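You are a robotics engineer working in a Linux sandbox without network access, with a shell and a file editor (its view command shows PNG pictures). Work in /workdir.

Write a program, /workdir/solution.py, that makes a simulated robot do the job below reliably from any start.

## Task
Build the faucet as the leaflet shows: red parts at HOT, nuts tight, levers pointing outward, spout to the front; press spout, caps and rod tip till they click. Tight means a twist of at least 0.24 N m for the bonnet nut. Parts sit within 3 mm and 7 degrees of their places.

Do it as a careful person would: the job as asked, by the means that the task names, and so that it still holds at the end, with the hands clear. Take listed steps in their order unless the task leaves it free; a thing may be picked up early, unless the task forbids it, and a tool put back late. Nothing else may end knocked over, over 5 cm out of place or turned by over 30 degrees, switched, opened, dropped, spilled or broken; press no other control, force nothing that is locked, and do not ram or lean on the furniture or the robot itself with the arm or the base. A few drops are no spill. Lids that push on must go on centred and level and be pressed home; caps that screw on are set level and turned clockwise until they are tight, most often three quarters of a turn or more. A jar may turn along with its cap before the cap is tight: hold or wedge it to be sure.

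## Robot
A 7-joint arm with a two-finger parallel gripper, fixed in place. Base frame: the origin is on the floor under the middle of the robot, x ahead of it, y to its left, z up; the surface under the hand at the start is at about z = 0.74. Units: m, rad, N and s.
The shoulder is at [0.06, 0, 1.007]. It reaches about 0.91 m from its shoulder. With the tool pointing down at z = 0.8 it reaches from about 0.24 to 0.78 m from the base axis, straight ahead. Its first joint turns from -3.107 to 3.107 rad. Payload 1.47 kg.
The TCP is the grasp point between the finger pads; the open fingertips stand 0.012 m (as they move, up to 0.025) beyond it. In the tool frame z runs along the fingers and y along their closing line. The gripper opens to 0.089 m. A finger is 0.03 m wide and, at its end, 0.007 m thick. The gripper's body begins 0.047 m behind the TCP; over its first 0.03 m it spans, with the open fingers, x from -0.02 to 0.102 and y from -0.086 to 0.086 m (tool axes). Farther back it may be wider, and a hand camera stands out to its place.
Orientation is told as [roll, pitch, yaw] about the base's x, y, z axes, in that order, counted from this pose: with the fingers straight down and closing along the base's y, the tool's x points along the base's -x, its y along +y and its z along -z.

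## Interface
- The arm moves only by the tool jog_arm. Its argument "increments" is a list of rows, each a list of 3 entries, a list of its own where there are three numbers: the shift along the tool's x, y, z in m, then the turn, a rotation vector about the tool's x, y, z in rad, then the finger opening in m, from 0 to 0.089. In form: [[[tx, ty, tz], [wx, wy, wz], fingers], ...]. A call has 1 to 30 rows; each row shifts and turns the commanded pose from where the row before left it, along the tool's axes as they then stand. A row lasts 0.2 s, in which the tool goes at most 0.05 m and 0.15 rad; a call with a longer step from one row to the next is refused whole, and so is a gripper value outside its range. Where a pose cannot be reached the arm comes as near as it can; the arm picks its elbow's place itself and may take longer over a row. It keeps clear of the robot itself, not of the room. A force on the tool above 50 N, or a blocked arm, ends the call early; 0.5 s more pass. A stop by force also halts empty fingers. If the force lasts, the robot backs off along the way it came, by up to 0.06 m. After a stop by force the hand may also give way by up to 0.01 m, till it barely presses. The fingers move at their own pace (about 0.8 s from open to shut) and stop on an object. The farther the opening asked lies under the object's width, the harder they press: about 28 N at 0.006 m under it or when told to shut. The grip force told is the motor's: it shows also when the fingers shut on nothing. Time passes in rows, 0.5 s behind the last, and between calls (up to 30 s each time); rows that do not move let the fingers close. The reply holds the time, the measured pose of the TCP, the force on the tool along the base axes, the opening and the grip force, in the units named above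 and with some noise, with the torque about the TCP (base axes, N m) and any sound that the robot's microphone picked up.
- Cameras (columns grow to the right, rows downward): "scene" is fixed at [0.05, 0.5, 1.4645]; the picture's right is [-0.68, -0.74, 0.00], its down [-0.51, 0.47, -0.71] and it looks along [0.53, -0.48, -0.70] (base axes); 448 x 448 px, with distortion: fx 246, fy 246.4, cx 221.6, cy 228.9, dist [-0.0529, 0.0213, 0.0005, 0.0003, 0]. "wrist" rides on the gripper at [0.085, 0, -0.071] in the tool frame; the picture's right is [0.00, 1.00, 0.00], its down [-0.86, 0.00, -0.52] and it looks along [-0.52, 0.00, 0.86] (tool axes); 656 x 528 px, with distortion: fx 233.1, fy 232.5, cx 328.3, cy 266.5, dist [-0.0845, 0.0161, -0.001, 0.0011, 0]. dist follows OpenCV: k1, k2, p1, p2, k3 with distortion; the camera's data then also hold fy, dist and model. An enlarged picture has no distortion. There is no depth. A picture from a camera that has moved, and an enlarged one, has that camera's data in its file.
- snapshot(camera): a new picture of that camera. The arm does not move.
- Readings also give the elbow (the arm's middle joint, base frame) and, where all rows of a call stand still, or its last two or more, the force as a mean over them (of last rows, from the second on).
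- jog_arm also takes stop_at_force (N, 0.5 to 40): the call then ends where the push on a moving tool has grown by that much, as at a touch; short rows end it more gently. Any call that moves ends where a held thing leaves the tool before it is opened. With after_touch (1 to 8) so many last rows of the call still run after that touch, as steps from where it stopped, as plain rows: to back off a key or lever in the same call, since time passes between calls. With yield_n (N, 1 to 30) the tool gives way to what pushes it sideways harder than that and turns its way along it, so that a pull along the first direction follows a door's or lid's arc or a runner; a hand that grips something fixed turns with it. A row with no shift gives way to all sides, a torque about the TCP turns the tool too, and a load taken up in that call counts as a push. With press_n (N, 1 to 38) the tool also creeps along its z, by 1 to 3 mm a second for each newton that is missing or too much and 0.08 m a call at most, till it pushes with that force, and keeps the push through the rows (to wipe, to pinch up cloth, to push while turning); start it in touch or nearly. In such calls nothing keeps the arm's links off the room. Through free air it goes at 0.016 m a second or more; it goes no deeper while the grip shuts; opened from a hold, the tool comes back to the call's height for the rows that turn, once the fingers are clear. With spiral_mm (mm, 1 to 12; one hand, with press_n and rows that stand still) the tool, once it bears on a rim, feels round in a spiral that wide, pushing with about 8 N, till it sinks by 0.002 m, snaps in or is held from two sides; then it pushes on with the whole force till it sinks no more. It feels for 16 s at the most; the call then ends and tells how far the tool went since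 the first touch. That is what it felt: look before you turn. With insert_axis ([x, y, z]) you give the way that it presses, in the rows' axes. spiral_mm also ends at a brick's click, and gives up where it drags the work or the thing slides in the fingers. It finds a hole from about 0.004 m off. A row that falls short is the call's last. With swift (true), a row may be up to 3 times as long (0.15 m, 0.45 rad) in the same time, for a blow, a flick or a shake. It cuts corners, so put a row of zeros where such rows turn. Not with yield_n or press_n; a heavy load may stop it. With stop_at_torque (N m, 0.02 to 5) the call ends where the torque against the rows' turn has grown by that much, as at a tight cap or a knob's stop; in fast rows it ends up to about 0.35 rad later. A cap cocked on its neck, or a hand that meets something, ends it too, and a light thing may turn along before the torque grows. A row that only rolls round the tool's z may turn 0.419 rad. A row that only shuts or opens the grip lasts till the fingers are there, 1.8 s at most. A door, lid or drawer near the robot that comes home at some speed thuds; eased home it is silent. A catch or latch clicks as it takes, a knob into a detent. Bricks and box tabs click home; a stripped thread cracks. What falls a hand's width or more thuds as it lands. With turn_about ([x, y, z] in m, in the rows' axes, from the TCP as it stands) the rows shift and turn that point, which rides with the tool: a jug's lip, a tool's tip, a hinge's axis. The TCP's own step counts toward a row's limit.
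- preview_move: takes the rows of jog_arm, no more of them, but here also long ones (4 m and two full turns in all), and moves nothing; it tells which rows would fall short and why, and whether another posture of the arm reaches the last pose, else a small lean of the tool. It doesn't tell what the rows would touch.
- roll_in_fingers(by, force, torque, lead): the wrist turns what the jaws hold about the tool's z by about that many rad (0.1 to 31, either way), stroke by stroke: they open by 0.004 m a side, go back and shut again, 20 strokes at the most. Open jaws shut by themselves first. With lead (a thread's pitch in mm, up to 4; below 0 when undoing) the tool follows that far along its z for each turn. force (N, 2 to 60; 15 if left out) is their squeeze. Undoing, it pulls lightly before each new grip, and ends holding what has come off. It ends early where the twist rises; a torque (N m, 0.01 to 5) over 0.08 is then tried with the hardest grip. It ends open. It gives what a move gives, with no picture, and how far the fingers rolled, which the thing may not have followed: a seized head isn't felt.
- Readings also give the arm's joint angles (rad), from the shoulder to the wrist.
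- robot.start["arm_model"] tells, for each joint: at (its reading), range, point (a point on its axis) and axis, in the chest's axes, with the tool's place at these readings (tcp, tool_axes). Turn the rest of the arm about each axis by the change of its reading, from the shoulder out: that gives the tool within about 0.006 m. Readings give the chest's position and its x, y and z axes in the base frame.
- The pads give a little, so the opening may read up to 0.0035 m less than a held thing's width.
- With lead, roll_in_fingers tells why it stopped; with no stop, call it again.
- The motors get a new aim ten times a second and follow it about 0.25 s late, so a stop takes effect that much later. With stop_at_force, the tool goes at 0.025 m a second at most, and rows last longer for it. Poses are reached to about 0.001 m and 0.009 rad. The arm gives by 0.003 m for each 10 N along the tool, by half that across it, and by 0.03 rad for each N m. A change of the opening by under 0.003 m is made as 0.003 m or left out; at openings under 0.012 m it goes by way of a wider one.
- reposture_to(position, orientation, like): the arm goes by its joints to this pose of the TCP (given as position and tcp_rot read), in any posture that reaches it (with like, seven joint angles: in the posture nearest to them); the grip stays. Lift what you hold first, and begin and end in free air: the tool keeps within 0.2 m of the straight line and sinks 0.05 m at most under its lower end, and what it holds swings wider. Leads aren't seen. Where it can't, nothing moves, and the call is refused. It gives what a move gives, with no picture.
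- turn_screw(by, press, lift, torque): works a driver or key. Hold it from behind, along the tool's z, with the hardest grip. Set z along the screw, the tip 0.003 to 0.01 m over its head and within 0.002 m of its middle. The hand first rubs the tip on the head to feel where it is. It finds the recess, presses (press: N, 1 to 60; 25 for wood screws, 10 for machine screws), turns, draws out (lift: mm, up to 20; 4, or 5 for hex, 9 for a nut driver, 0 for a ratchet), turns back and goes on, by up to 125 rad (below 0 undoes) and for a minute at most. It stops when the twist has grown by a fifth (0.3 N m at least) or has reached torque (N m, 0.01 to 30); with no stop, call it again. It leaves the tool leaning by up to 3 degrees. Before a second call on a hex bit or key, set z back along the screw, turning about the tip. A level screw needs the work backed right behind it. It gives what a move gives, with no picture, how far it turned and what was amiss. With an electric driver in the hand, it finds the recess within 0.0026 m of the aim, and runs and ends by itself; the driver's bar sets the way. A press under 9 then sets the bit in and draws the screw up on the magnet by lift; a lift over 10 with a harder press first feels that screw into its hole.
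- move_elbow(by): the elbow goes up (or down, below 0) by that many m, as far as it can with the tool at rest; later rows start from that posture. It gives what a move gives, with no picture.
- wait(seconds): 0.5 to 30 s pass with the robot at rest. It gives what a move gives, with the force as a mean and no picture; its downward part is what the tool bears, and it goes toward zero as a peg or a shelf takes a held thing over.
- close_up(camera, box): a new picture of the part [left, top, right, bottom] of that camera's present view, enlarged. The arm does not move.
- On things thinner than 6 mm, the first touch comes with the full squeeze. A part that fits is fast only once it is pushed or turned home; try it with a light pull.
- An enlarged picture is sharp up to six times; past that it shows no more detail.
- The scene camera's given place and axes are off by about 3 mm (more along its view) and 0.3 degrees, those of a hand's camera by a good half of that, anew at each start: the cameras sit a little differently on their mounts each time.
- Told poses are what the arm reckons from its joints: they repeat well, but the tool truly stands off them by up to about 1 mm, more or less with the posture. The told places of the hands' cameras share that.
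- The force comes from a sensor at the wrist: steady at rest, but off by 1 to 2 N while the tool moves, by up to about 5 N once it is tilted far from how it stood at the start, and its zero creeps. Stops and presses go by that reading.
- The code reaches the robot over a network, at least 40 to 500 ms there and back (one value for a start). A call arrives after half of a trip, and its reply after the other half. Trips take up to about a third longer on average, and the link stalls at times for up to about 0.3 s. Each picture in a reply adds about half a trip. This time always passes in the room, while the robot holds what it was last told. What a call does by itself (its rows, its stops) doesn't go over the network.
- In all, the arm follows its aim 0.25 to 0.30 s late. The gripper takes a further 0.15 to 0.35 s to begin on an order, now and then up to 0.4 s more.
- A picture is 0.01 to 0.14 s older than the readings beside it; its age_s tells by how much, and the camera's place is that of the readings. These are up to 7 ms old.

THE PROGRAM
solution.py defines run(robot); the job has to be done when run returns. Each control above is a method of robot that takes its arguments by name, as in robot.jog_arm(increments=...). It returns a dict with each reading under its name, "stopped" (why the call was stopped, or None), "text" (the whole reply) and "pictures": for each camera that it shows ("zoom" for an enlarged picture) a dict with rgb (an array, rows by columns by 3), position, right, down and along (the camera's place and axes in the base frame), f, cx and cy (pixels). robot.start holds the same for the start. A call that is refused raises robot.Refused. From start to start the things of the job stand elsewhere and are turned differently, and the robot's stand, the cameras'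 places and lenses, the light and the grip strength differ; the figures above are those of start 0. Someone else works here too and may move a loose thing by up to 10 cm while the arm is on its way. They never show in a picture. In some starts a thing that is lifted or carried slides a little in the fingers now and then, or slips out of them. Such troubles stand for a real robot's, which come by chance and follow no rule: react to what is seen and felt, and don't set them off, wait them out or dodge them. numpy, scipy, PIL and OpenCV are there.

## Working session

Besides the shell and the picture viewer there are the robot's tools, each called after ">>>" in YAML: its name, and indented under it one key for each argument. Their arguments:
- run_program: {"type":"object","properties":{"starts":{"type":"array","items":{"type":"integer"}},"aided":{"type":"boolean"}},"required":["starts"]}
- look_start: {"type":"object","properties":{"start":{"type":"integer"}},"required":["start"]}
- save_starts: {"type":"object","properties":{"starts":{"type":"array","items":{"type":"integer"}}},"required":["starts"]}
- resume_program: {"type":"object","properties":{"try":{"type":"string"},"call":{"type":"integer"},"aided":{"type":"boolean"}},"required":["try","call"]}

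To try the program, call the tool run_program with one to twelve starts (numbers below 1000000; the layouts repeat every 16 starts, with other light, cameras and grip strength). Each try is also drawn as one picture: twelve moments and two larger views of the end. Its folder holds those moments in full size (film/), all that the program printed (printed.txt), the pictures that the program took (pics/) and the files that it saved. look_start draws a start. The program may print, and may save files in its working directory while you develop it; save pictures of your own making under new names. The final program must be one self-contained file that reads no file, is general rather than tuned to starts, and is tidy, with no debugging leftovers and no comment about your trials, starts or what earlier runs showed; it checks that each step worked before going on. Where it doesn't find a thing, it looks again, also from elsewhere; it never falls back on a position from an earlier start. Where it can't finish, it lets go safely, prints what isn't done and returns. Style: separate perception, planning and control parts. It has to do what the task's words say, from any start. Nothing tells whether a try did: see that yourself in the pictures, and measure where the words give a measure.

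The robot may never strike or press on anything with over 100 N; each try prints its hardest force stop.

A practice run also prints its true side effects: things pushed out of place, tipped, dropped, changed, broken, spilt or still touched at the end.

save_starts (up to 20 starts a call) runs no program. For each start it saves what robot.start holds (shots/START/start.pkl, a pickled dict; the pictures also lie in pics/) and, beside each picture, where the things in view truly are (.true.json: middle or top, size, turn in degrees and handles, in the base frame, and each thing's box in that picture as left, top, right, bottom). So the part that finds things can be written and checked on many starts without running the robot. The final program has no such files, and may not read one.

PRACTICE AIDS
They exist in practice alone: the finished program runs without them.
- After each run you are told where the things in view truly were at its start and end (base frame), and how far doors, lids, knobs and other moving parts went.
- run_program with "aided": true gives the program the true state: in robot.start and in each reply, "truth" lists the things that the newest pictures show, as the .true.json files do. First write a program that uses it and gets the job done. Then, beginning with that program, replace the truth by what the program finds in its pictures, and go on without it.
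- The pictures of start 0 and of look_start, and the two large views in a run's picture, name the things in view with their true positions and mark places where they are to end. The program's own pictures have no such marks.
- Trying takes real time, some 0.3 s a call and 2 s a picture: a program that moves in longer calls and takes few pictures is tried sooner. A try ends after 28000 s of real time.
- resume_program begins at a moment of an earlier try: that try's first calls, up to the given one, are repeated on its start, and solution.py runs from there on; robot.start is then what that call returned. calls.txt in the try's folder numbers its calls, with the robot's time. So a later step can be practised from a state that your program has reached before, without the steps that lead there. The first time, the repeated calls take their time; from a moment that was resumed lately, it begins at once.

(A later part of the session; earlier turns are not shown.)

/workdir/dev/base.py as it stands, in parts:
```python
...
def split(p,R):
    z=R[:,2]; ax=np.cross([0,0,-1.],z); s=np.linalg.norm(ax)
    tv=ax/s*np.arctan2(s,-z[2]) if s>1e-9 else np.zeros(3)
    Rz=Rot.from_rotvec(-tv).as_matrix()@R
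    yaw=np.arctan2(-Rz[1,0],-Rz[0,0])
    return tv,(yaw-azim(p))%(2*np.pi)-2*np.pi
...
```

```bash
cd /workdir && cat > /tmp/unused.py <<'E'
import ast,re,collections
src=open('solution.py').read()
t=ast.parse(src)
names=collections.Counter(re.findall(r'[A-Za-z_][A-Za-z_0-9]*',src))
for n in ast.walk(t):
    if isinstance(n,(ast.FunctionDef,ast.ClassDef)) and names[n.name]<2 and n.name not in('run','__init__'):
        print('unused def',n.name,n.lineno)
for n in t.body:
    if isinstance(n,ast.Assign):
        for x in ast.walk(n.targets[0]):
            if isinstance(x,ast.Name) and names[x.id]<2: print('unused const',x.id,n.lineno)
    if isinstance(n,(ast.Import,ast.ImportFrom)):
        for a in n.names:
            nm=(a.asname or a.name).split('.')[0]
            if names[nm]<2: print('unused import',nm)
for f in ast.walk(t):
    if isinstance(f,ast.FunctionDef):
        st={};ld=set()
        for x in ast.walk(f):
            if isinstance(x,ast.Name):
                if isinstance(x.ctx,ast.Store): st.setdefault(x.id,x.lineno)
                else: ld.add(x.id)
        for k,l in st.items():
            if k not in ld and k!='_': print('unused local',f.name,k,l)
        for a in f.args.args:
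            if a.arg not in ld and a.arg!='self': print('unused arg',f.name,a.arg,f.lineno)
E
python3 /tmp/unused.py; sed -n 1,420p solution.py
```

```text
unused def __matmul__ 56
unused def __call__ 59
unused def __getitem__ 62
unused def __str__ 1747
"""Assembles a three-hole faucet in the order of its leaflet.

The file has five parts: geometry and part models, perception, planning, control, and the job itself.
"""
import itertools
from contextlib import suppress
from dataclasses import dataclass
from functools import cache, cached_property

import cv2
import numpy as np
from scipy.optimize import least_squares
from scipy.spatial import cKDTree
from scipy.spatial.transform import Rotation

# ======================================================================================================
# Geometry and part models
# ======================================================================================================

MM = 1e-3
DEG = np.pi / 180
X, Y, Z = np.eye(3)


def unit(v):
    return v / (np.linalg.norm(v, axis=-1, keepdims=True) + 1e-12)


def wrap(angle, period=2 * np.pi):
    return (angle + period / 2) % period - period / 2


def turn(rotation_vector):
    return Rotation.from_rotvec(rotation_vector).as_matrix()


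def turn_vector(matrix):
    return Rotation.from_matrix(matrix).as_rotvec()


def swing(a, b):
    """Rotation vector of the shortest turn from direction a to direction b."""
    axis = np.cross(a, b)
    if np.linalg.norm(axis) < 1e-9:
        axis = np.cross(a, X if abs(a[0]) < 0.9 else Y) * 1e-9
    return unit(axis / np.linalg.norm(axis)) * np.arctan2(np.linalg.norm(axis), np.dot(a, b))


class Pose:
    """A rigid transform, or a stack of them."""

    def __init__(self, t=(0, 0, 0), R=None):
        self.t = np.array(t, float)
        self.R = np.eye(3) if R is None else np.array(R, float)

    def __matmul__(self, other):
        return Pose(self(other.t), self.R @ other.R)

    def __call__(self, points):
        return np.asarray(points) @ self.R.T + self.t

    def __getitem__(self, index):
        return Pose(self.t[index], self.R[index])

    def inverse(self):
        return Pose(-self.R.T @ self.t, self.R.T)

    def shifted(self, by):
        return Pose(self.t + by, self.R)

    def turned(self, rotation_vector, about=None):
        about, R = self.t if about is None else about, turn(rotation_vector)
        return Pose(about + R @ (self.t - about), R @ self.R)

    @property
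    def axis(self):
        return self.R[..., 2]

    @property
    def tilt(self):
        return np.arccos(np.clip(self.R[2, 2], -1, 1))

    @property
    def yaw(self):
        level = turn(swing(self.axis, Z)) @ self.R
        return np.arctan2(level[1, 0], level[0, 0])


def upright(t, yaw=0.0):
    return Pose(t, turn(Z * yaw))


def lathe(profile, sides=40):
    """Rings of a solid of revolution; the (radius, height) profile in mm has the solid on its left."""
    r, z = np.array(profile, float).T[:, :, None] * MM
    a = (np.arange(sides) + 0.5) * 2 * np.pi / sides
    return np.stack([r * np.cos(a), r * np.sin(a), z + 0 * a], -1)


def square(profile):
    """Like lathe, for a square section; the profile gives half widths."""
    return lathe([(w * np.sqrt(2), z) for w, z in profile], 4)


def box(x, y, z):
    """Rings of a box with the given extents in mm."""
    low, high = np.array([x, y, z], float).T * MM
    return (low + high) / 2 + square([(0, -1), (1, -1), (1, 1), (0, 1)]) / MM * (high - low) / 2


def tube(path, sides=32):
    """Rings of a tube with a closed far end, along a path of (x, z, radius) in mm."""
    steps = unit(np.diff(np.array(path, float)[:, :2], axis=0))
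    headings = np.arctan2(*np.vstack([steps[:1], steps[1:] + steps[:-1], steps[-1:]]).T)
    rings = [Pose([x * MM, 0, z * MM], turn(Y * heading))(lathe([(r, 0)], sides)[0])
             for (x, z, r), heading in zip(path, headings)]
    return np.array([*rings, np.tile(rings[-1].mean(0), (sides, 1))])


class Mesh:
    """A quad mesh joined from stacks of rings; folds sharper than `sharp` show as lines in a picture."""

    def __init__(self, *stacks, sharp=30 * DEG):
        self.stacks = stacks
        vertices, quads, edges, sides = [], [], [], []
        for rings in stacks:
            corner = sum(map(len, vertices)) + np.arange(rings[..., 0].size).reshape(rings.shape[:2])
            face = sum(map(len, quads)) + np.arange(corner[1:].size).reshape(corner[1:].shape)
            after = np.roll(corner, -1, 1)
            vertices.append(rings.reshape(-1, 3))
            quads.append(np.stack([corner[:-1], after[:-1], after[1:], corner[1:]], -1).reshape(-1, 4))
            edges += [np.stack([corner[1:-1], after[1:-1]], -1), np.stack([corner[:-1], corner[1:]], -1)]
            sides += [np.stack([face[:-1], face[1:]], -1), np.stack([np.roll(face, 1, 1), face], -1)]
            if np.allclose(rings[0], rings[-1]):
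                edges.append(np.stack([corner[0], after[0]], -1))
                sides.append(np.stack([face[-1], face[0]], -1))
        self.vertices = np.vstack(vertices)
        self.quads = q = self.vertices[np.vstack(quads)]
        self.edges = self.vertices[np.vstack([e.reshape(-1, 2) for e in edges])]
        self.sides = np.vstack([s.reshape(-1, 2) for s in sides])
        self.normals = unit(np.cross(q[:, 2] - q[:, 0], q[:, 3] - q[:, 1]) / MM ** 2)
        self.sharp = self.normals[self.sides].prod(1).sum(-1) < np.cos(sharp)
        low, high = self.vertices.min(0), self.vertices.max(0)
        self.centre = (low + high) / 2
        self.radius = np.linalg.norm(self.vertices - self.centre, axis=1).max()

    def faces_toward(self, eye):
        return ((eye - self.quads.mean(1)) * self.normals).sum(-1) > 0

    def hides(self, eye, points):
        """Which points lie behind this mesh as seen from the eye."""
        front = self.faces_toward(eye)
        corners, normals, rays = self.quads[front] - eye, self.normals[front], points - eye
        walls = np.cross(corners, np.roll(corners, -1, 1))
        behind = rays @ normals.T < (corners[:, 0] * normals).sum(-1) - 0.15 * MM
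        for k in range(4):
            behind &= rays @ walls[:, k].T <= 0
        return behind.any(1)

    def outline(self, eye, count):
        """Points on the folds and contours that the eye sees, and the lines' directions there."""
        front = self.faces_toward(eye)[self.sides]
        edges = self.edges[front.any(1) & (self.sharp | ~front.all(1))]
        steps = edges[:, 1] - edges[:, 0]
        lengths = np.linalg.norm(np.cross(steps, unit(edges[:, 0] - eye)), axis=1) + 1e-12
        ends = np.cumsum(lengths)
        marks = (np.arange(count) + 0.5) * ends[-1] / count
        k = np.searchsorted(ends, marks)
        points = edges[k, 1] - steps[k] * ((ends[k] - marks) / lengths[k])[:, None]
        seen = ~self.hides(eye, points)
        return points[seen], unit(steps[k])[seen]

    @cached_property
    def surface(self):
        """Points spread over the surface."""
        points, spacing = [], 3 * MM
        for a, b, c, d in self.quads:
            u, v = (np.linspace(0, 1, 2 + int(np.linalg.norm(side) / spacing))[:, None] for side in (c - d, d - a))
            near, far = a + u * (b - a), d + u * (c - d)
            points.append((near + v[:, None] * (far - near)).reshape(-1, 3))
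        points = np.vstack(points)
        return points[np.unique(np.round(points / spacing), axis=0, return_index=True)[1]]


# Parts stand on z = 0 with their axis along z; a lever's handle and the spout's nose point along x.
RING = Mesh(lathe([(20, 0), (25.5, 0), (25.5, 10), (19.9, 10), (19.2, 9.3), (19.2, 0.7), (20, 0)]))
CARTRIDGE = Mesh(lathe([(0, 0), (8.8, 0), (8.8, 26), (5.9, 26), (5.9, 51), (5.1, 51.8), (0, 51.8)], 32),
                 square([(3.7, 51.8), (3.7, 67.4), (0, 67.4)]),
                 lathe([(2, 67.4), (2, 72), (1.1, 73), (0, 73)], 16),
                 box((-12.7, 12.7), (-3.3, 3.3), (17.8, 21.8)))
NUT = Mesh(lathe([(15, 0), (17.85, 0), (17.85, 17.7), (7.3, 17.7), (6.6, 16.9), (6.6, 14), (15, 14), (15, 0)]))
BELL = Mesh(lathe([(19.5, 0), (22.5, 0), (22.5, 22), (21.6, 28), (13.8, 40.2), (11, 45), (6.7, 45), (6.7, 38),
                   (19.5, 22), (19.5, 0)]), sharp=50 * DEG)
LEVER = Mesh(lathe([(6.2, 0), (11, 0), (11, 16), (6.2, 16)]), square([(6.3, 16), (4.2, 16), (4.2, 0), (6.3, 0)]),
             Pose([0, 0, 7.8 * MM], turn(Y * np.pi / 2))(
                 lathe([(4.2, 10), (6.4, 50.6), (6.4, 58), (3.9, 62), (0, 62)], 24)), sharp=60 * DEG)
CAP = Mesh(lathe([(0, 6), (2.5, 6), (2.5, 0.7), (3.2, 0), (9, 0), (9, 10.2), (5.4, 12), (0, 13)]), sharp=40 * DEG)
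ROD = Mesh(lathe([(0, 0), (4, 0), (4, 84), (2, 84), (2, 88.4), (1.3, 89.3), (0, 89.3)], 24))
TIP = Mesh(lathe([(0, 6), (2.3, 6), (2.3, 0.7), (3, 0), (8, 0), (8, 13.1), (4.8, 15), (0, 16)]), sharp=40 * DEG)
SPOUT = Mesh(lathe([(0, 30), (9.5, 30), (9.5, 1.3), (10.8, 0), (22.5, 0), (22.5, 5.2), (16, 14.2), (14.9, 28),
                    (13.9, 52)]),
             tube([(0, 52, 13.8), (0.4, 60, 13.7), (2.9, 67.1, 13.7), (7.4, 73.6, 13.6), (13.5, 80, 13.3),
                   (21.1, 85.7, 12.8), (29.9, 90.2, 12.3), (39.7, 92.9, 11.9), (50, 93.5, 11.6), (60.5, 91.6, 11.4),
                   (70.6, 87, 11.2), (80, 79.2, 11.1), (88.2, 68.1, 10.9)], 24), sharp=60 * DEG)


def circle(radius, height):
    return lathe([(radius, height)], 10)[0]


def line(start, end):
    return np.linspace(start, end, 8) * MM


@dataclass(eq=False)
class Kind:
    """A kind of part: how many there are, how it looks, and where the fingers may hold it. Sizes are in mm."""
    name: str
    count: int
    mesh: Mesh
    colour: str
    marks: np.ndarray  # points that show this colour
    width: float = 0  # between the fingers
    band: tuple = (0, 0)  # the heights between which the fingers hold it
    falls: tuple = ()  # the tilts about x, in degrees, at which it can lie
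    sides: int = 0  # from how many sides it looks alike; 0 for a round part
    holder: object = None  # the kind of thing that it stands in or on at first
    heavy: bool = False  # it swings between the pads unless they span its whole band
    clear: float = 0.43  # the share of its outline that close pictures have to show

    def look(self, lying):
        """The colour and its marks. Upright chrome mirrors the mat, so only a hole in it shows; lying, it shines."""
        return ("chrome", circle(12, 14)) if lying and self.colour == "dark" else (self.colour, self.marks)


PEG = Kind("peg", 1, Mesh(lathe([(0, 0), (9, 0), (9, 21.1), (8.1, 22), (0, 22)])), "wood", circle(4, 20))
WIDE_CUP = Kind("wide cup", 2, Mesh(lathe([(9.3, 0), (15, 0), (15, 10), (9.3, 10), (9.3, 0)])), "wood", circle(12, 10))
TALL_CUP = Kind("tall cup", 1, Mesh(lathe([(4.5, 0), (11, 0), (11, 23), (4.5, 23), (4.5, 0)])), "wood", circle(8, 23))
KINDS = {kind.name: kind for kind in (
    Kind("nut", 2, NUT, "brass", circle(12, 17), 35.7, (3, 17.7), (90, 180)),
    *(Kind(f"{colour} cartridge", 1, CARTRIDGE, colour, line((0, 0, 16), (0, 0, 44)), 7.4, (53.5, 67), (90,), 2,
           WIDE_CUP) for colour in ("red", "blue")),
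    *(Kind(f"{colour} cap", 1, CAP, colour, circle(4, 8), 18, (2, 10.2), (90, 180)) for colour in ("red", "blue")),
    Kind("ring", 3, RING, "black", circle(22.3, 9), 51, (2, 10)),
    Kind("lever", 2, LEVER, "brass", line((15, 0, 9), (57, 0, 9)), 23.6, (2.5, 16), (90,), 1),
    Kind("tip", 1, TIP, "brass", circle(4, 10), 16, (2, 13.1), (90, 180)),
    Kind("rod", 1, ROD, "chrome", line((0, 0, 5), (0, 0, 88)), 8, (62, 84), (90,), 0, TALL_CUP),
    Kind("spout", 1, SPOUT, "chrome", SPOUT.stacks[1][1:-1].mean(1), 28.8, (35, 56), (96, -96), 1, PEG, True, 0.53),
    Kind("bell", 2, BELL, "dark", circle(3, 45), 45, (6, 22), (90, 122, 180), clear=0.36))}

# The deck's frame lies on the mat under the spout's stub, with x to the rear.
SLAB = Mesh(box((-52, 52), (-145, 145), (0, 20)))
FLANGE = [(0, 20), (18.5, 20), (18.5, 22.7), (17.3, 24)]
VALVE = Mesh(lathe(FLANGE + [(14, 24), (14, 46), (10.5, 46), (9.5, 44.9), (9.5, 24), (0, 24)]))
STUB = Mesh(lathe(FLANGE + [(9, 24), (9, 54.5), (7.5, 56), (0, 56)]))
GUIDE = Mesh(lathe([(0, 20), (8, 20), (8, 42), (5.6, 42), (4.6, 40.8), (4.6, 24), (0, 24)]))
FITTINGS = {"left": (VALVE, Pose([0, 102 * MM, 0])), "right": (VALVE, Pose([0, -102 * MM, 0])),
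            "stub": (STUB, Pose()), "guide": (GUIDE, Pose([37 * MM, 0, 0]))}
DECK = Mesh(*SLAB.stacks, *(pose(rings) for mesh, pose in FITTINGS.values() for rings in mesh.stacks))
SLAB_TOP = 20 * MM
ROD_PIVOT = np.array([37, 0, 28]) * MM  # the point in the guide about which the rod can lean
DECK_BLOCKS = np.array([(52, 145, 20), (64, 30, 14), (30, 157, 14)]) * MM  # slab and cleats: half sizes and heights
BOARD_FACE = Pose([0, 0, 5 * MM], turn(Y * 29 * DEG))  # the leaflet leans on a board behind the mat
BOARD = Mesh(BOARD_FACE(box((0, 2), (-210, 210), (0, 297))))
TABLE_HEIGHT = 0.74
MAT_THICKNESS = 9 * MM
TABLE_FRONT, TABLE_ENDS = 0.045, 0.26  # how far the table reaches beyond the mat; walls stand at its ends

WIDEST = 0.089


def fingertips(opening):
    """How far the fingertips stand beyond the TCP: the fingers swing on links 55 mm long."""
    return np.sqrt(0.055 ** 2 - (opening / 2 - 0.009) ** 2) - 0.030


def hand_boxes(opening):
    """The hand as boxes (x, y and z extents in mm) in the tool frame; fingers first."""
    gap, tip = opening / 2 / MM, fingertips(opening) / MM
    finger = [((-15, 15), (gap, gap + 7), (tip - 18, tip)), ((-15, 15), (gap, gap + 14), (tip - 40, tip - 16)),
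              ((-15, 15), (gap + 3, gap + 27), (tip - 56, tip - 32)), ((-15, 15), (gap, gap + 42), (-85, tip - 52))]
    return np.array(finger + [(x, (-y[1], -y[0]), z) for x, y, z in finger] + [
        ((-21, 21), (-55, 55), (-80, -47)), ((-38, 38), (-58, 58), (-160, -80)), ((-62, -20), (-22, 22), (-140, -85)),
        ((66, 102), (-16, 16), (-92, -47)), ((20, 80), (-10, 10), (-135, -75)), ((-50, 50), (-50, 50), (-205, -160)),
        ((-110, 110), (-110, 110), (-290, -205))])


# ======================================================================================================
# Perception: pictures and model fitting
# ======================================================================================================

def told_pose(picture):
    axes = np.transpose([picture["right"], picture["down"], picture["along"]])
    return Pose(picture["position"], Rotation.from_matrix(axes).as_matrix())


class View:
    """An undistorted picture with the pose of its camera and the meshes that may block the sight."""

    def __init__(self, rgb, f, centre, camera, blockers=()):
        self.rgb, self.f, self.centre, self.camera, self.blockers = rgb, f, np.array(centre), camera, list(blockers)
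        self.size, self.copies = np.array(rgb.shape[1::-1]), {}
        tone = cv2.GaussianBlur(np.sqrt(rgb.astype(np.float32) / 255 + 0.02), (0, 0), 1.0)
        self.gradients = [cv2.Sobel(tone, -1, *order, ksize=3) / 8 for order in ((1, 0), (0, 1))]
        grain = np.percentile(np.linalg.norm(self.gradients[0], axis=-1), 25)
        self.faint = 0.003 + 2 * min(grain, 0.002)

    @classmethod
    def of(cls, picture, camera=None, blockers=()):
        rgb, f, cx, cy = (picture[key] for key in ("rgb", "f", "cx", "cy"))
        if picture.get("dist") is not None:
            lens = [np.array([[f, 0, cx], [0, fy, cy], [0, 0, 1]]) for fy in (picture.get("fy", f), f)]
            rgb = cv2.undistort(rgb, lens[0], np.array(picture["dist"], float), None, lens[1])
        return cls(rgb, f, (cx, cy), camera or told_pose(picture), blockers)

    def coarse(self, point, pixel):
        """The same view with pixels of the given size at a point."""
        factor = max(round(2 * pixel / self.pixel_size(point)) / 2, 1)
        if factor == 1:
            return self
        if factor not in self.copies:
            rgb = cv2.resize(self.rgb, None, fx=1 / factor, fy=1 / factor, interpolation=cv2.INTER_AREA)
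            centre = (self.centre + 0.5) / factor - 0.5
            self.copies[factor] = View(rgb, self.f / factor, centre, self.camera, self.blockers)
        return self.copies[factor]

    def colours(self, points):
        """The picture's colours at a grid of points; black outside of it."""
        return cv2.remap(self.rgb, self.project(points).astype(np.float32), None, cv2.INTER_LINEAR)

    def project(self, points):
        local = (points - self.camera.t) @ self.camera.R
        return self.centre + self.f * local[..., :2] / np.maximum(local[..., 2:], 1e-3)

    def on_level(self, pixels, height):
        """Where the rays through the pixels meet a level plane."""
        flat = (np.asarray(pixels, float) - self.centre) / self.f
        rays = np.concatenate([flat, np.ones_like(flat[..., :1])], -1) @ self.camera.R.T
        return self.camera.t + rays * (height - self.camera.t[2]) / np.minimum(rays[..., 2:], -1e-3)

    def pixel_size(self, point):
        return (point - self.camera.t) @ self.camera.axis / self.f

    def shows(self, points, margin=3):
        pixels = self.project(points)
        return ((pixels > margin) & (pixels < self.size - 1 - margin)).all(-1)

    def unblocked(self, points, margin=3):
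        free = self.shows(points, margin)
        for mesh, pose in self.blockers:
            back = pose.inverse()
            free[free] = ~mesh.hides(back(self.camera.t), back(points[free]))
        return free

    def silhouette(self, things):
        """The pixels that the things cover, and a few around them."""
        mask = np.zeros(self.rgb.shape[:2], np.uint8)
        for mesh, pose in things:
            for quad in np.clip(self.project(pose(mesh.quads)), -1e4, 1e4).astype(np.int32):
                cv2.fillConvexPoly(mask, quad, 1)
        return cv2.dilate(mask, np.ones((7, 7))) > 0

    def outline(self, mesh, pose, count, margin=3):
        """The visible outline: its points in the mesh's frame, their pixels and the normals in the picture."""
        points, directions = mesh.outline(pose.inverse()(self.camera.t), count)
        free = self.unblocked(pose(points), margin)
        points, directions = points[free], directions[free]
        pixels = self.project(pose(points))
        along = unit(self.project(pose(points + 0.1 * MM * directions)) - pixels)
        return points, pixels, along[:, ::-1] * [-1, 1]

    def edge_strength(self, pixels, normals):
        """How strongly the picture shows an edge across the normals, at pixels of shape (points, samples, 2)."""
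        along = normals[:, None, ::-1] * [1, -1]
        gx, gy = (sum(cv2.remap(g, (pixels + k * along).astype(np.float32), None, cv2.INTER_LINEAR)
                      for k in (-2, 0, 2)) / 3 for g in self.gradients)
        nx, ny = normals.T[:, :, None, None]
        return np.maximum(np.linalg.norm(gx * nx + gy * ny, axis=-1) - np.linalg.norm(gy * nx - gx * ny, axis=-1), 0)

    def edges_near(self, pixels, normals, reach):
        """Offsets along the normals, and weights, of the three clearest edges within reach of each pixel."""
        offsets = np.arange(-reach - 1, reach + 1.5)
        g = self.edge_strength(pixels[:, None] + offsets[:, None] * normals[:, None], normals)
        before, here, after = g[:, :-2], g[:, 1:-1], g[:, 2:]
        peaks = here * ((here >= before) & (here > after) & (here > self.faint / 2))
        exact = offsets[1:-1] + np.clip((before - after) / 2 / np.minimum(before - 2 * here + after, -1e-9), -1, 1)
        best = np.argsort(-peaks, axis=1)[:, :3]
        peaks = np.take_along_axis(peaks, best, 1)
        return np.take_along_axis(exact, best, 1), peaks / (peaks + self.faint)

    @cached_property
    def evidence(self):
        """For each of twelve directions, how clearly (in per cent) an edge with that normal passes each pixel."""
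        (gx, gy), layers = self.gradients, []
        for angle in np.arange(12) * np.pi / 12:
            c, s = np.float32([np.cos(angle), np.sin(angle)])
            edge = np.linalg.norm(gx * c + gy * s, axis=-1) - 1.5 * np.linalg.norm(gy * c - gx * s, axis=-1)
            edge = np.maximum(edge - self.faint / 2, 0)
            edge = cv2.GaussianBlur(edge / (edge + 2 * self.faint), (0, 0), 0.8)
            layers.append(np.round(100 * edge - 60 * cv2.blur(edge, (17, 17))).astype(np.int8))
        return np.pad(np.array(layers)[:, 1:-1, 1:-1], ((0, 0), (1, 1), (1, 1)))

    def match(self, mesh, pose, shifts, count=90):
        """How well the outline lies on edges, for each of the shifts of the pose."""
        points, _, normals = self.outline(mesh, pose, count, margin=-self.size.max())
        if len(points) < count / 4:
            return np.zeros(len(shifts))
        layers = np.round(np.arctan2(normals[:, 1], normals[:, 0]) * 12 / np.pi).astype(int) % 12
        pixels = np.clip(np.round(self.project(pose(points) + shifts[:, None])).astype(int), 0, self.size - 1)
        return self.evidence[layers, pixels[..., 1], pixels[..., 0]].mean(1) / 100


def disc(radius, step):
    """Level shifts that fill a disc."""
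    steps = np.arange(-int(radius / step), int(radius / step) + 1) * step
    shifts = np.array([(x, y, 0) for x in steps for y in steps])
    return shifts[np.linalg.norm(shifts, axis=1) <= radius]


def search(views, mesh, poses, shifts):
```

>>> run_program:
  starts: [208,209,210,211,212,213,214,215]

```text
start 208: the program ran to its end; ended at 1173 s after 580 calls; force stops 0; side effects: none; picture: runs/050_start208/film.png
truly, at the start (base frame, m): red cartridge middle [0.595, -0.19, 0.785], turned -90.0 degrees; chrome bell cover middle [0.53, -0.315, 0.771], turned -95.0 degrees; faucet lever middle [0.401, -0.224, 0.757], turned 155.0 degrees; blue cartridge middle [0.595, 0.21, 0.785], turned -90.0 degrees; chrome bell cover middle [0.334, 0.345, 0.771], turned 55.0 degrees; faucet lever middle [0.408, 0.234, 0.757], turned 110.0 degrees; black base ring middle [0.317, 0.262, 0.753], turned -45.0 degrees; black base ring middle [0.417, 0.142, 0.754], turned -137.0 degrees; black base ring middle [0.495, -0.2, 0.754], turned -90.0 degrees; drain lift rod middle [0.5, 0.32, 0.794], turned -90.0 degrees; bonnet nut middle [0.595, -0.265, 0.758], turned -90.0 degrees; red index cap middle [0.466, -0.141, 0.755], turned 157.0 degrees; bonnet nut middle [0.595, 0.285, 0.758], turned -90.0 degrees; blue index cap middle [0.423, 0.393, 0.755], turned -32.0 degrees; faucet spout middle [0.423, -0.33, 0.803], turned -90.0 degrees; brass rod tip middle [0.436, -0.083, 0.757], turned 25.0 degrees
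truly, at the end (base frame, m): chrome bell cover middle [0.545, -0.093, 0.801], turned -70.0 degrees; faucet lever middle [0.545, -0.118, 0.833], turned -90.0 degrees; chrome bell cover middle [0.544, 0.112, 0.801], turned 9.0 degrees; faucet lever middle [0.544, 0.137, 0.833], turned 90.0 degrees; black base ring middle [0.544, -0.093, 0.774], turned -50.0 degrees; black base ring middle [0.545, 0.112, 0.774], turned -149.0 degrees; black base ring middle [0.544, 0.009, 0.774], turned -72.0 degrees; drain lift rod middle [0.582, 0.009, 0.814], turned -131.0 degrees; red index cap middle [0.544, 0.112, 0.848], turned -60.0 degrees; blue index cap middle [0.545, -0.093, 0.848], turned 88.0 degrees; faucet spout middle [0.504, 0.01, 0.834], turned -90.0 degrees; brass rod tip middle [0.582, 0.009, 0.862], turned 65.0 degrees; faucet deck middle [0.544, 0.01, 0.777], turned -90.0 degrees; faucet leaflet middle [0.787, 0.075, 0.873], turned -90.0 degrees; faucet parts board middle [0.485, 0.01, 0.756], turned -90.0 degrees
ring (right): the part left the fingers
blue cap (right): the part left the fingers
The faucet is built.

start 209: the program ran to its end; ended at 1272 s after 625 calls; force stops 0; side effects: none; picture: runs/050_start209/film.png
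truly, at the start (base frame, m): red cartridge middle [0.59, 0.322, 0.785], turned -45.0 degrees; chrome bell cover middle [0.693, 0.137, 0.768], turned -143.0 degrees; faucet lever middle [0.477, 0.152, 0.757], turned -45.0 degrees; blue cartridge middle [0.307, 0.605, 0.785], turned -45.0 degrees; chrome bell cover middle [0.048, 0.492, 0.771], turned 65.0 degrees; faucet lever middle [0.138, 0.492, 0.757], turned 135.0 degrees; black base ring middle [0.214, 0.78, 0.75], turned 46.0 degrees; black base ring middle [0.265, 0.565, 0.754], turned -94.0 degrees; black base ring middle [0.436, 0.238, 0.754], turned -136.0 degrees; drain lift rod middle [0.162, 0.615, 0.794], turned -45.0 degrees; bonnet nut middle [0.662, 0.269, 0.758], turned -45.0 degrees; red index cap middle [0.62, 0.343, 0.755], turned 157.0 degrees; bonnet nut middle [0.254, 0.658, 0.758], turned -45.0 degrees; blue index cap middle [0.114, 0.393, 0.746], turned 144.0 degrees; faucet spout middle [0.567, 0.101, 0.803], turned -45.0 degrees; brass rod tip middle [0.353, 0.316, 0.757], turned -39.0 degrees
truly, at the end (base frame, m): chrome bell cover middle [0.485, 0.355, 0.801], turned -137.0 degrees; faucet lever middle [0.503, 0.337, 0.833], turned -46.0 degrees; chrome bell cover middle [0.342, 0.499, 0.801], turned 42.0 degrees; faucet lever middle [0.324, 0.517, 0.833], turned 135.0 degrees; black base ring middle [0.486, 0.355, 0.774], turned -36.0 degrees; black base ring middle [0.342, 0.5, 0.774], turned -119.0 degrees; black base ring middle [0.413, 0.427, 0.774], turned -113.0 degrees; drain lift rod middle [0.44, 0.454, 0.814], turned -78.0 degrees; red index cap middle [0.341, 0.499, 0.848], turned -127.0 degrees; blue index cap middle [0.485, 0.355, 0.848], turned 134.0 degrees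; faucet spout middle [0.385, 0.398, 0.834], turned -44.0 degrees; brass rod tip middle [0.44, 0.454, 0.862], turned -35.0 degrees; faucet deck middle [0.413, 0.427, 0.777], turned -45.0 degrees; faucet leaflet middle [0.639, 0.572, 0.873], turned -54.0 degrees; faucet parts board middle [0.371, 0.385, 0.756], turned -45.0 degrees
nut (left): the part left the fingers
The faucet is built.

start 210: the program ran to its end; ended at 1136 s after 538 calls; force stops 0; side effects: none; picture: runs/050_start210/film.png
truly, at the start (base frame, m): red cartridge middle [0.661, 0.322, 0.785], turned -45.0 degrees; chrome bell cover middle [0.65, 0.21, 0.771], turned 95.0 degrees; faucet lever middle [0.548, 0.152, 0.757], turned -45.0 degrees; blue cartridge middle [0.378, 0.605, 0.785], turned -45.0 degrees; chrome bell cover middle [0.143, 0.662, 0.768], turned 150.0 degrees; faucet lever middle [0.208, 0.492, 0.757], turned 135.0 degrees; black base ring middle [0.3, 0.541, 0.754], turned -45.0 degrees; black base ring middle [0.307, 0.393, 0.754], turned -45.0 degrees; black base ring middle [0.469, 0.193, 0.754], turned -74.0 degrees; bonnet nut middle [0.714, 0.269, 0.758], turned -45.0 degrees; red index cap middle [0.619, 0.294, 0.755], turned -35.0 degrees; bonnet nut middle [0.313, 0.653, 0.758], turned -24.0 degrees; blue index cap middle [0.355, 0.697, 0.755], turned -169.0 degrees; faucet spout middle [0.638, 0.101, 0.803], turned -45.0 degrees; brass rod tip middle [0.412, 0.325, 0.757], turned 122.0 degrees; faucet parts board middle [0.442, 0.386, 0.756], turned -45.0 degrees
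truly, at the end (base frame, m): chrome bell cover middle [0.412, 0.501, 0.801], turned 110.0 degrees; faucet lever middle [0.574, 0.338, 0.833], turned -45.0 degrees; chrome bell cover middle [0.556, 0.355, 0.801], turned 107.0 degrees; faucet lever middle [0.394, 0.518, 0.833], turned 135.0 degrees; black base ring middle [0.412, 0.501, 0.774], turned -56.0 degrees; black base ring middle [0.484, 0.428, 0.774], turned -59.0 degrees; black base ring middle [0.556, 0.355, 0.774], turned -62.0 degrees; drain lift rod middle [0.511, 0.453, 0.814], turned -70.0 degrees; red index cap middle [0.412, 0.5, 0.848], turned 64.0 degrees; blue index cap middle [0.556, 0.355, 0.848], turned 172.0 degrees; faucet spout middle [0.455, 0.399, 0.834], turned -45.0 degrees; brass rod tip middle [0.511, 0.453, 0.862], turned 128.0 degrees; faucet deck middle [0.484, 0.428, 0.777], turned -45.0 degrees; faucet leaflet middle [0.724, 0.541, 0.873], turned -52.0 degrees; faucet parts board middle [0.442, 0.385, 0.756], turned -45.0 degrees
The faucet is built.

start 211: the program ran to its end; ended at 1061 s after 556 calls; force stops 0; side effects: none; picture: runs/050_start211/film.png
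truly, at the start (base frame, m): red cartridge middle [0.697, 0.286, 0.785], turned -45.0 degrees; chrome bell cover middle [0.824, 0.084, 0.762], turned -146.0 degrees; faucet lever middle [0.583, 0.117, 0.757], turned -45.0 degrees; blue cartridge middle [0.414, 0.569, 0.785], turned -45.0 degrees; chrome bell cover middle [0.244, 0.336, 0.769], turned 143.0 degrees; faucet lever middle [0.244, 0.456, 0.757], turned 135.0 degrees; black base ring middle [0.136, 0.467, 0.754], turned -39.0 degrees; black base ring middle [0.327, 0.39, 0.754], turned -78.0 degrees; black base ring middle [0.609, 0.19, 0.754], turned 165.0 degrees; drain lift rod middle [0.269, 0.58, 0.794], turned -45.0 degrees; bonnet nut middle [0.75, 0.245, 0.758], turned -78.0 degrees; red index cap middle [0.717, 0.334, 0.755], turned -148.0 degrees; bonnet nut middle [0.361, 0.622, 0.758], turned -45.0 degrees; blue index cap middle [0.291, 0.655, 0.755], turned -2.0 degrees; faucet spout middle [0.673, 0.066, 0.803], turned -45.0 degrees; brass rod tip middle [0.46, 0.319, 0.757], turned 135.0 degrees
truly, at the end (base frame, m): chrome bell cover middle [0.447, 0.464, 0.801], turned -91.0 degrees; faucet lever middle [0.61, 0.302, 0.833], turned -45.0 degrees; chrome bell cover middle [0.592, 0.32, 0.801], turned 113.0 degrees; faucet lever middle [0.43, 0.481, 0.833], turned 135.0 degrees; black base ring middle [0.591, 0.32, 0.774], turned -85.0 degrees; black base ring middle [0.448, 0.465, 0.774], turned -81.0 degrees; black base ring middle [0.52, 0.392, 0.774], turned -168.0 degrees; drain lift rod middle [0.546, 0.418, 0.814], turned -66.0 degrees; red index cap middle [0.448, 0.464, 0.848], turned -120.0 degrees; blue index cap middle [0.592, 0.32, 0.848], turned -34.0 degrees;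 faucet spout middle [0.491, 0.363, 0.834], turned -44.0 degrees; brass rod tip middle [0.546, 0.418, 0.862], turned 140.0 degrees; faucet deck middle [0.519, 0.392, 0.777], turned -45.0 degrees; faucet leaflet middle [0.666, 0.63, 0.873], turned -31.0 degrees; faucet parts board middle [0.477, 0.35, 0.756], turned -45.0 degrees
The faucet is built.

start 212: the program ran to its end; ended at 1371 s after 649 calls; force stops 0; side effects: none; picture: runs/050_start212/film.png
truly, at the start (base frame, m): red cartridge middle [0.555, 0.287, 0.785], turned -45.0 degrees; chrome bell cover middle [0.614, 0.018, 0.762], turned 18.0 degrees; faucet lever middle [0.442, 0.117, 0.757], turned -45.0 degrees; blue cartridge middle [0.272, 0.569, 0.785], turned -45.0 degrees; chrome bell cover middle [0.145, 0.335, 0.771], turned 102.0 degrees; faucet lever middle [0.08, 0.444, 0.757], turned -153.0 degrees; black base ring middle [0.15, 0.523, 0.754], turned 120.0 degrees; black base ring middle [0.385, 0.257, 0.754], turned -41.0 degrees; black base ring middle [0.36, 0.151, 0.754], turned -62.0 degrees; drain lift rod middle [0.127, 0.58, 0.794], turned -45.0 degrees; bonnet nut middle [0.608, 0.234, 0.758], turned -45.0 degrees; red index cap middle [0.53, 0.366, 0.755], turned -125.0 degrees; bonnet nut middle [0.219, 0.622, 0.758], turned -45.0 degrees; blue index cap middle [-0.016, 0.524, 0.755], turned 110.0 degrees; faucet spout middle [0.532, 0.066, 0.803], turned -45.0 degrees; brass rod tip middle [0.256, 0.368, 0.757], turned -162.0 degrees
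truly, at the end (base frame, m): chrome bell cover middle [0.45, 0.32, 0.801], turned 58.0 degrees; faucet lever middle [0.467, 0.301, 0.833], turned -45.0 degrees; chrome bell cover middle [0.306, 0.465, 0.801], turned 90.0 degrees; faucet lever middle [0.288, 0.482, 0.833], turned 134.0 degrees; black base ring middle [0.307, 0.465, 0.774], turned 105.0 degrees; black base ring middle [0.378, 0.392, 0.774], turned -25.0 degrees; black base ring middle [0.45, 0.32, 0.774], turned -50.0 degrees; drain lift rod middle [0.404, 0.419, 0.814], turned -71.0 degrees; red index cap middle [0.306, 0.464, 0.848], turned -78.0 degrees; blue index cap middle [0.45, 0.319, 0.848], turned 44.0 degrees; faucet spout middle [0.349, 0.364, 0.834], turned -45.0 degrees; brass rod tip middle [0.404, 0.419, 0.862], turned -143.0 degrees; faucet deck middle [0.378, 0.392, 0.777], turned -45.0 degrees; faucet leaflet middle [0.521, 0.633, 0.873], turned -51.0 degrees; faucet parts board middle [0.336, 0.35, 0.756], turned -45.0 degrees
lever (left): the part left the fingers
The faucet is built.

start 213: the program ran to its end; ended at 1399 s after 654 calls; force stops 0; side effects: none; picture: runs/050_start213/film.png
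truly, at the start (base frame, m): red cartridge middle [0.661, 0.322, 0.785], turned -45.0 degrees; chrome bell cover middle [0.718, 0.183, 0.771], turned 82.0 degrees; faucet lever middle [0.548, 0.152, 0.757], turned -45.0 degrees; blue cartridge middle [0.378, 0.605, 0.785], turned -45.0 degrees; chrome bell cover middle [0.277, 0.757, 0.771], turned 90.0 degrees; faucet lever middle [0.208, 0.492, 0.757], turned 135.0 degrees; black base ring middle [0.165, 0.641, 0.754], turned -144.0 degrees; black base ring middle [0.297, 0.417, 0.754], turned -31.0 degrees; black base ring middle [0.464, 0.263, 0.754], turned 100.0 degrees; drain lift rod middle [0.233, 0.615, 0.794], turned -45.0 degrees; bonnet nut middle [0.714, 0.269, 0.758], turned -45.0 degrees; red index cap middle [0.665, 0.372, 0.755], turned 147.0 degrees; bonnet nut middle [0.322, 0.672, 0.758], turned 132.0 degrees; blue index cap middle [0.212, 0.423, 0.755], turned -38.0 degrees; faucet spout middle [0.63, 0.11, 0.765], turned -37.0 degrees; brass rod tip middle [0.416, 0.317, 0.757], turned -124.0 degrees
truly, at the end (base frame, m): chrome bell cover middle [0.555, 0.356, 0.801], turned 101.0 degrees; faucet lever middle [0.574, 0.339, 0.833], turned -44.0 degrees; chrome bell cover middle [0.411, 0.499, 0.801], turned 90.0 degrees; faucet lever middle [0.394, 0.517, 0.833], turned 136.0 degrees; black base ring middle [0.557, 0.356, 0.774], turned 144.0 degrees; black base ring middle [0.412, 0.5, 0.774], turned -37.0 degrees; black base ring middle [0.484, 0.428, 0.774], turned 117.0 degrees; drain lift rod middle [0.51, 0.454, 0.814], turned -73.0 degrees; red index cap middle [0.412, 0.5, 0.848], turned 179.0 degrees; blue index cap middle [0.556, 0.356, 0.848], turned -78.0 degrees;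 faucet spout middle [0.455, 0.399, 0.834], turned -45.0 degrees; brass rod tip middle [0.51, 0.454, 0.862], turned -120.0 degrees; faucet deck middle [0.484, 0.428, 0.777], turned -45.0 degrees; faucet leaflet middle [0.665, 0.625, 0.873], turned -35.0 degrees; faucet parts board middle [0.442, 0.385, 0.756], turned -45.0 degrees
bell (left): the part left the fingers
lever (left): the lever has moved
The faucet is built.

start 214: the program ran to its end; ended at 1311 s after 602 calls; force stops 0; side effects: none; picture: runs/050_start214/film.png
truly, at the start (base frame, m): red cartridge middle [0.626, 0.287, 0.785], turned -45.0 degrees; chrome bell cover middle [0.752, 0.074, 0.762], turned 150.0 degrees; faucet lever middle [0.513, 0.117, 0.757], turned -45.0 degrees; blue cartridge middle [0.343, 0.569, 0.785], turned -45.0 degrees; chrome bell cover middle [0.193, 0.656, 0.771], turned -4.0 degrees; faucet lever middle [0.157, 0.444, 0.757], turned -154.0 degrees; black base ring middle [0.083, 0.469, 0.754], turned 36.0 degrees; black base ring middle [0.292, 0.394, 0.754], turned 152.0 degrees; black base ring middle [0.464, 0.199, 0.754], turned 59.0 degrees; drain lift rod middle [0.198, 0.58, 0.794], turned -45.0 degrees; bonnet nut middle [0.679, 0.234, 0.758], turned -45.0 degrees; red index cap middle [0.334, 0.246, 0.755], turned 116.0 degrees; bonnet nut middle [0.29, 0.622, 0.758], turned -45.0 degrees; blue index cap middle [0.058, 0.523, 0.755], turned 131.0 degrees; faucet spout middle [0.59, 0.088, 0.765], turned -65.0 degrees; brass rod tip middle [0.415, 0.292, 0.757], turned 75.0 degrees
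truly, at the end (base frame, m): chrome bell cover middle [0.52, 0.32, 0.801], turned -176.0 degrees; faucet lever middle [0.538, 0.303, 0.833], turned -45.0 degrees; chrome bell cover middle [0.377, 0.465, 0.801], turned -29.0 degrees; faucet lever middle [0.358, 0.482, 0.833], turned 135.0 degrees; black base ring middle [0.521, 0.32, 0.774], turned -19.0 degrees; black base ring middle [0.377, 0.464, 0.774], turned 144.0 degrees; black base ring middle [0.448, 0.392, 0.774], turned 74.0 degrees; drain lift rod middle [0.475, 0.418, 0.814], turned -76.0 degrees; red index cap middle [0.376, 0.464, 0.848], turned 113.0 degrees; blue index cap middle [0.52, 0.32, 0.848], turned 78.0 degrees; faucet spout middle [0.419, 0.364, 0.834], turned -46.0 degrees; brass rod tip middle [0.475, 0.418, 0.862], turned 79.0 degrees; faucet deck middle [0.448, 0.392, 0.777], turned -45.0 degrees; faucet leaflet middle [0.596, 0.607, 0.873], turned -41.0 degrees; faucet parts board middle [0.406, 0.35, 0.756], turned -45.0 degrees
red cap (left): the red cap has moved
The faucet is built.

start 215: the program ran to its end; ended at 1176 s after 573 calls; force stops 0; side effects: none; picture: runs/050_start215/film.png
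truly, at the start (base frame, m): red cartridge middle [0.661, 0.251, 0.785], turned -45.0 degrees; chrome bell cover middle [0.667, 0.15, 0.771], turned -87.0 degrees; faucet lever middle [0.548, 0.081, 0.757], turned -45.0 degrees; blue cartridge middle [0.378, 0.534, 0.785], turned -45.0 degrees; chrome bell cover middle [0.255, 0.698, 0.768], turned -62.0 degrees; faucet lever middle [0.23, 0.418, 0.757], turned 86.0 degrees; black base ring middle [0.256, 0.257, 0.752], turned -9.0 degrees; black base ring middle [0.339, 0.368, 0.754], turned 124.0 degrees; black base ring middle [0.484, 0.131, 0.754], turned 148.0 degrees; drain lift rod middle [0.233, 0.545, 0.794], turned -45.0 degrees; bonnet nut middle [0.714, 0.198, 0.758], turned -45.0 degrees; red index cap middle [0.521, 0.186, 0.755], turned -108.0 degrees; bonnet nut middle [0.325, 0.587, 0.758], turned -45.0 degrees; blue index cap middle [0.106, 0.543, 0.751], turned 149.0 degrees; faucet spout middle [0.639, 0.08, 0.765], turned -107.0 degrees; brass rod tip middle [0.456, 0.277, 0.757], turned 12.0 degrees
truly, at the end (base frame, m): chrome bell cover middle [0.412, 0.429, 0.801], turned -90.0 degrees; faucet lever middle [0.574, 0.268, 0.833], turned -45.0 degrees; chrome bell cover middle [0.556, 0.286, 0.801], turned -144.0 degrees; faucet lever middle [0.394, 0.446, 0.833], turned 135.0 degrees; black base ring middle [0.557, 0.285, 0.774], turned -29.0 degrees; black base ring middle [0.412, 0.43, 0.774], turned 127.0 degrees; black base ring middle [0.484, 0.357, 0.774], turned 173.0 degrees; drain lift rod middle [0.51, 0.383, 0.814], turned -76.0 degrees; red index cap middle [0.412, 0.429, 0.848], turned -69.0 degrees; blue index cap middle [0.556, 0.285, 0.848], turned 59.0 degrees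; faucet spout middle [0.455, 0.328, 0.834], turned -45.0 degrees; brass rod tip middle [0.51, 0.383, 0.862], turned -7.0 degrees; faucet deck middle [0.484, 0.357, 0.777], turned -45.0 degrees; faucet leaflet middle [0.61, 0.565, 0.873], turned -49.0 degrees; faucet parts board middle [0.442, 0.315, 0.756], turned -45.0 degrees
The faucet is built.
```

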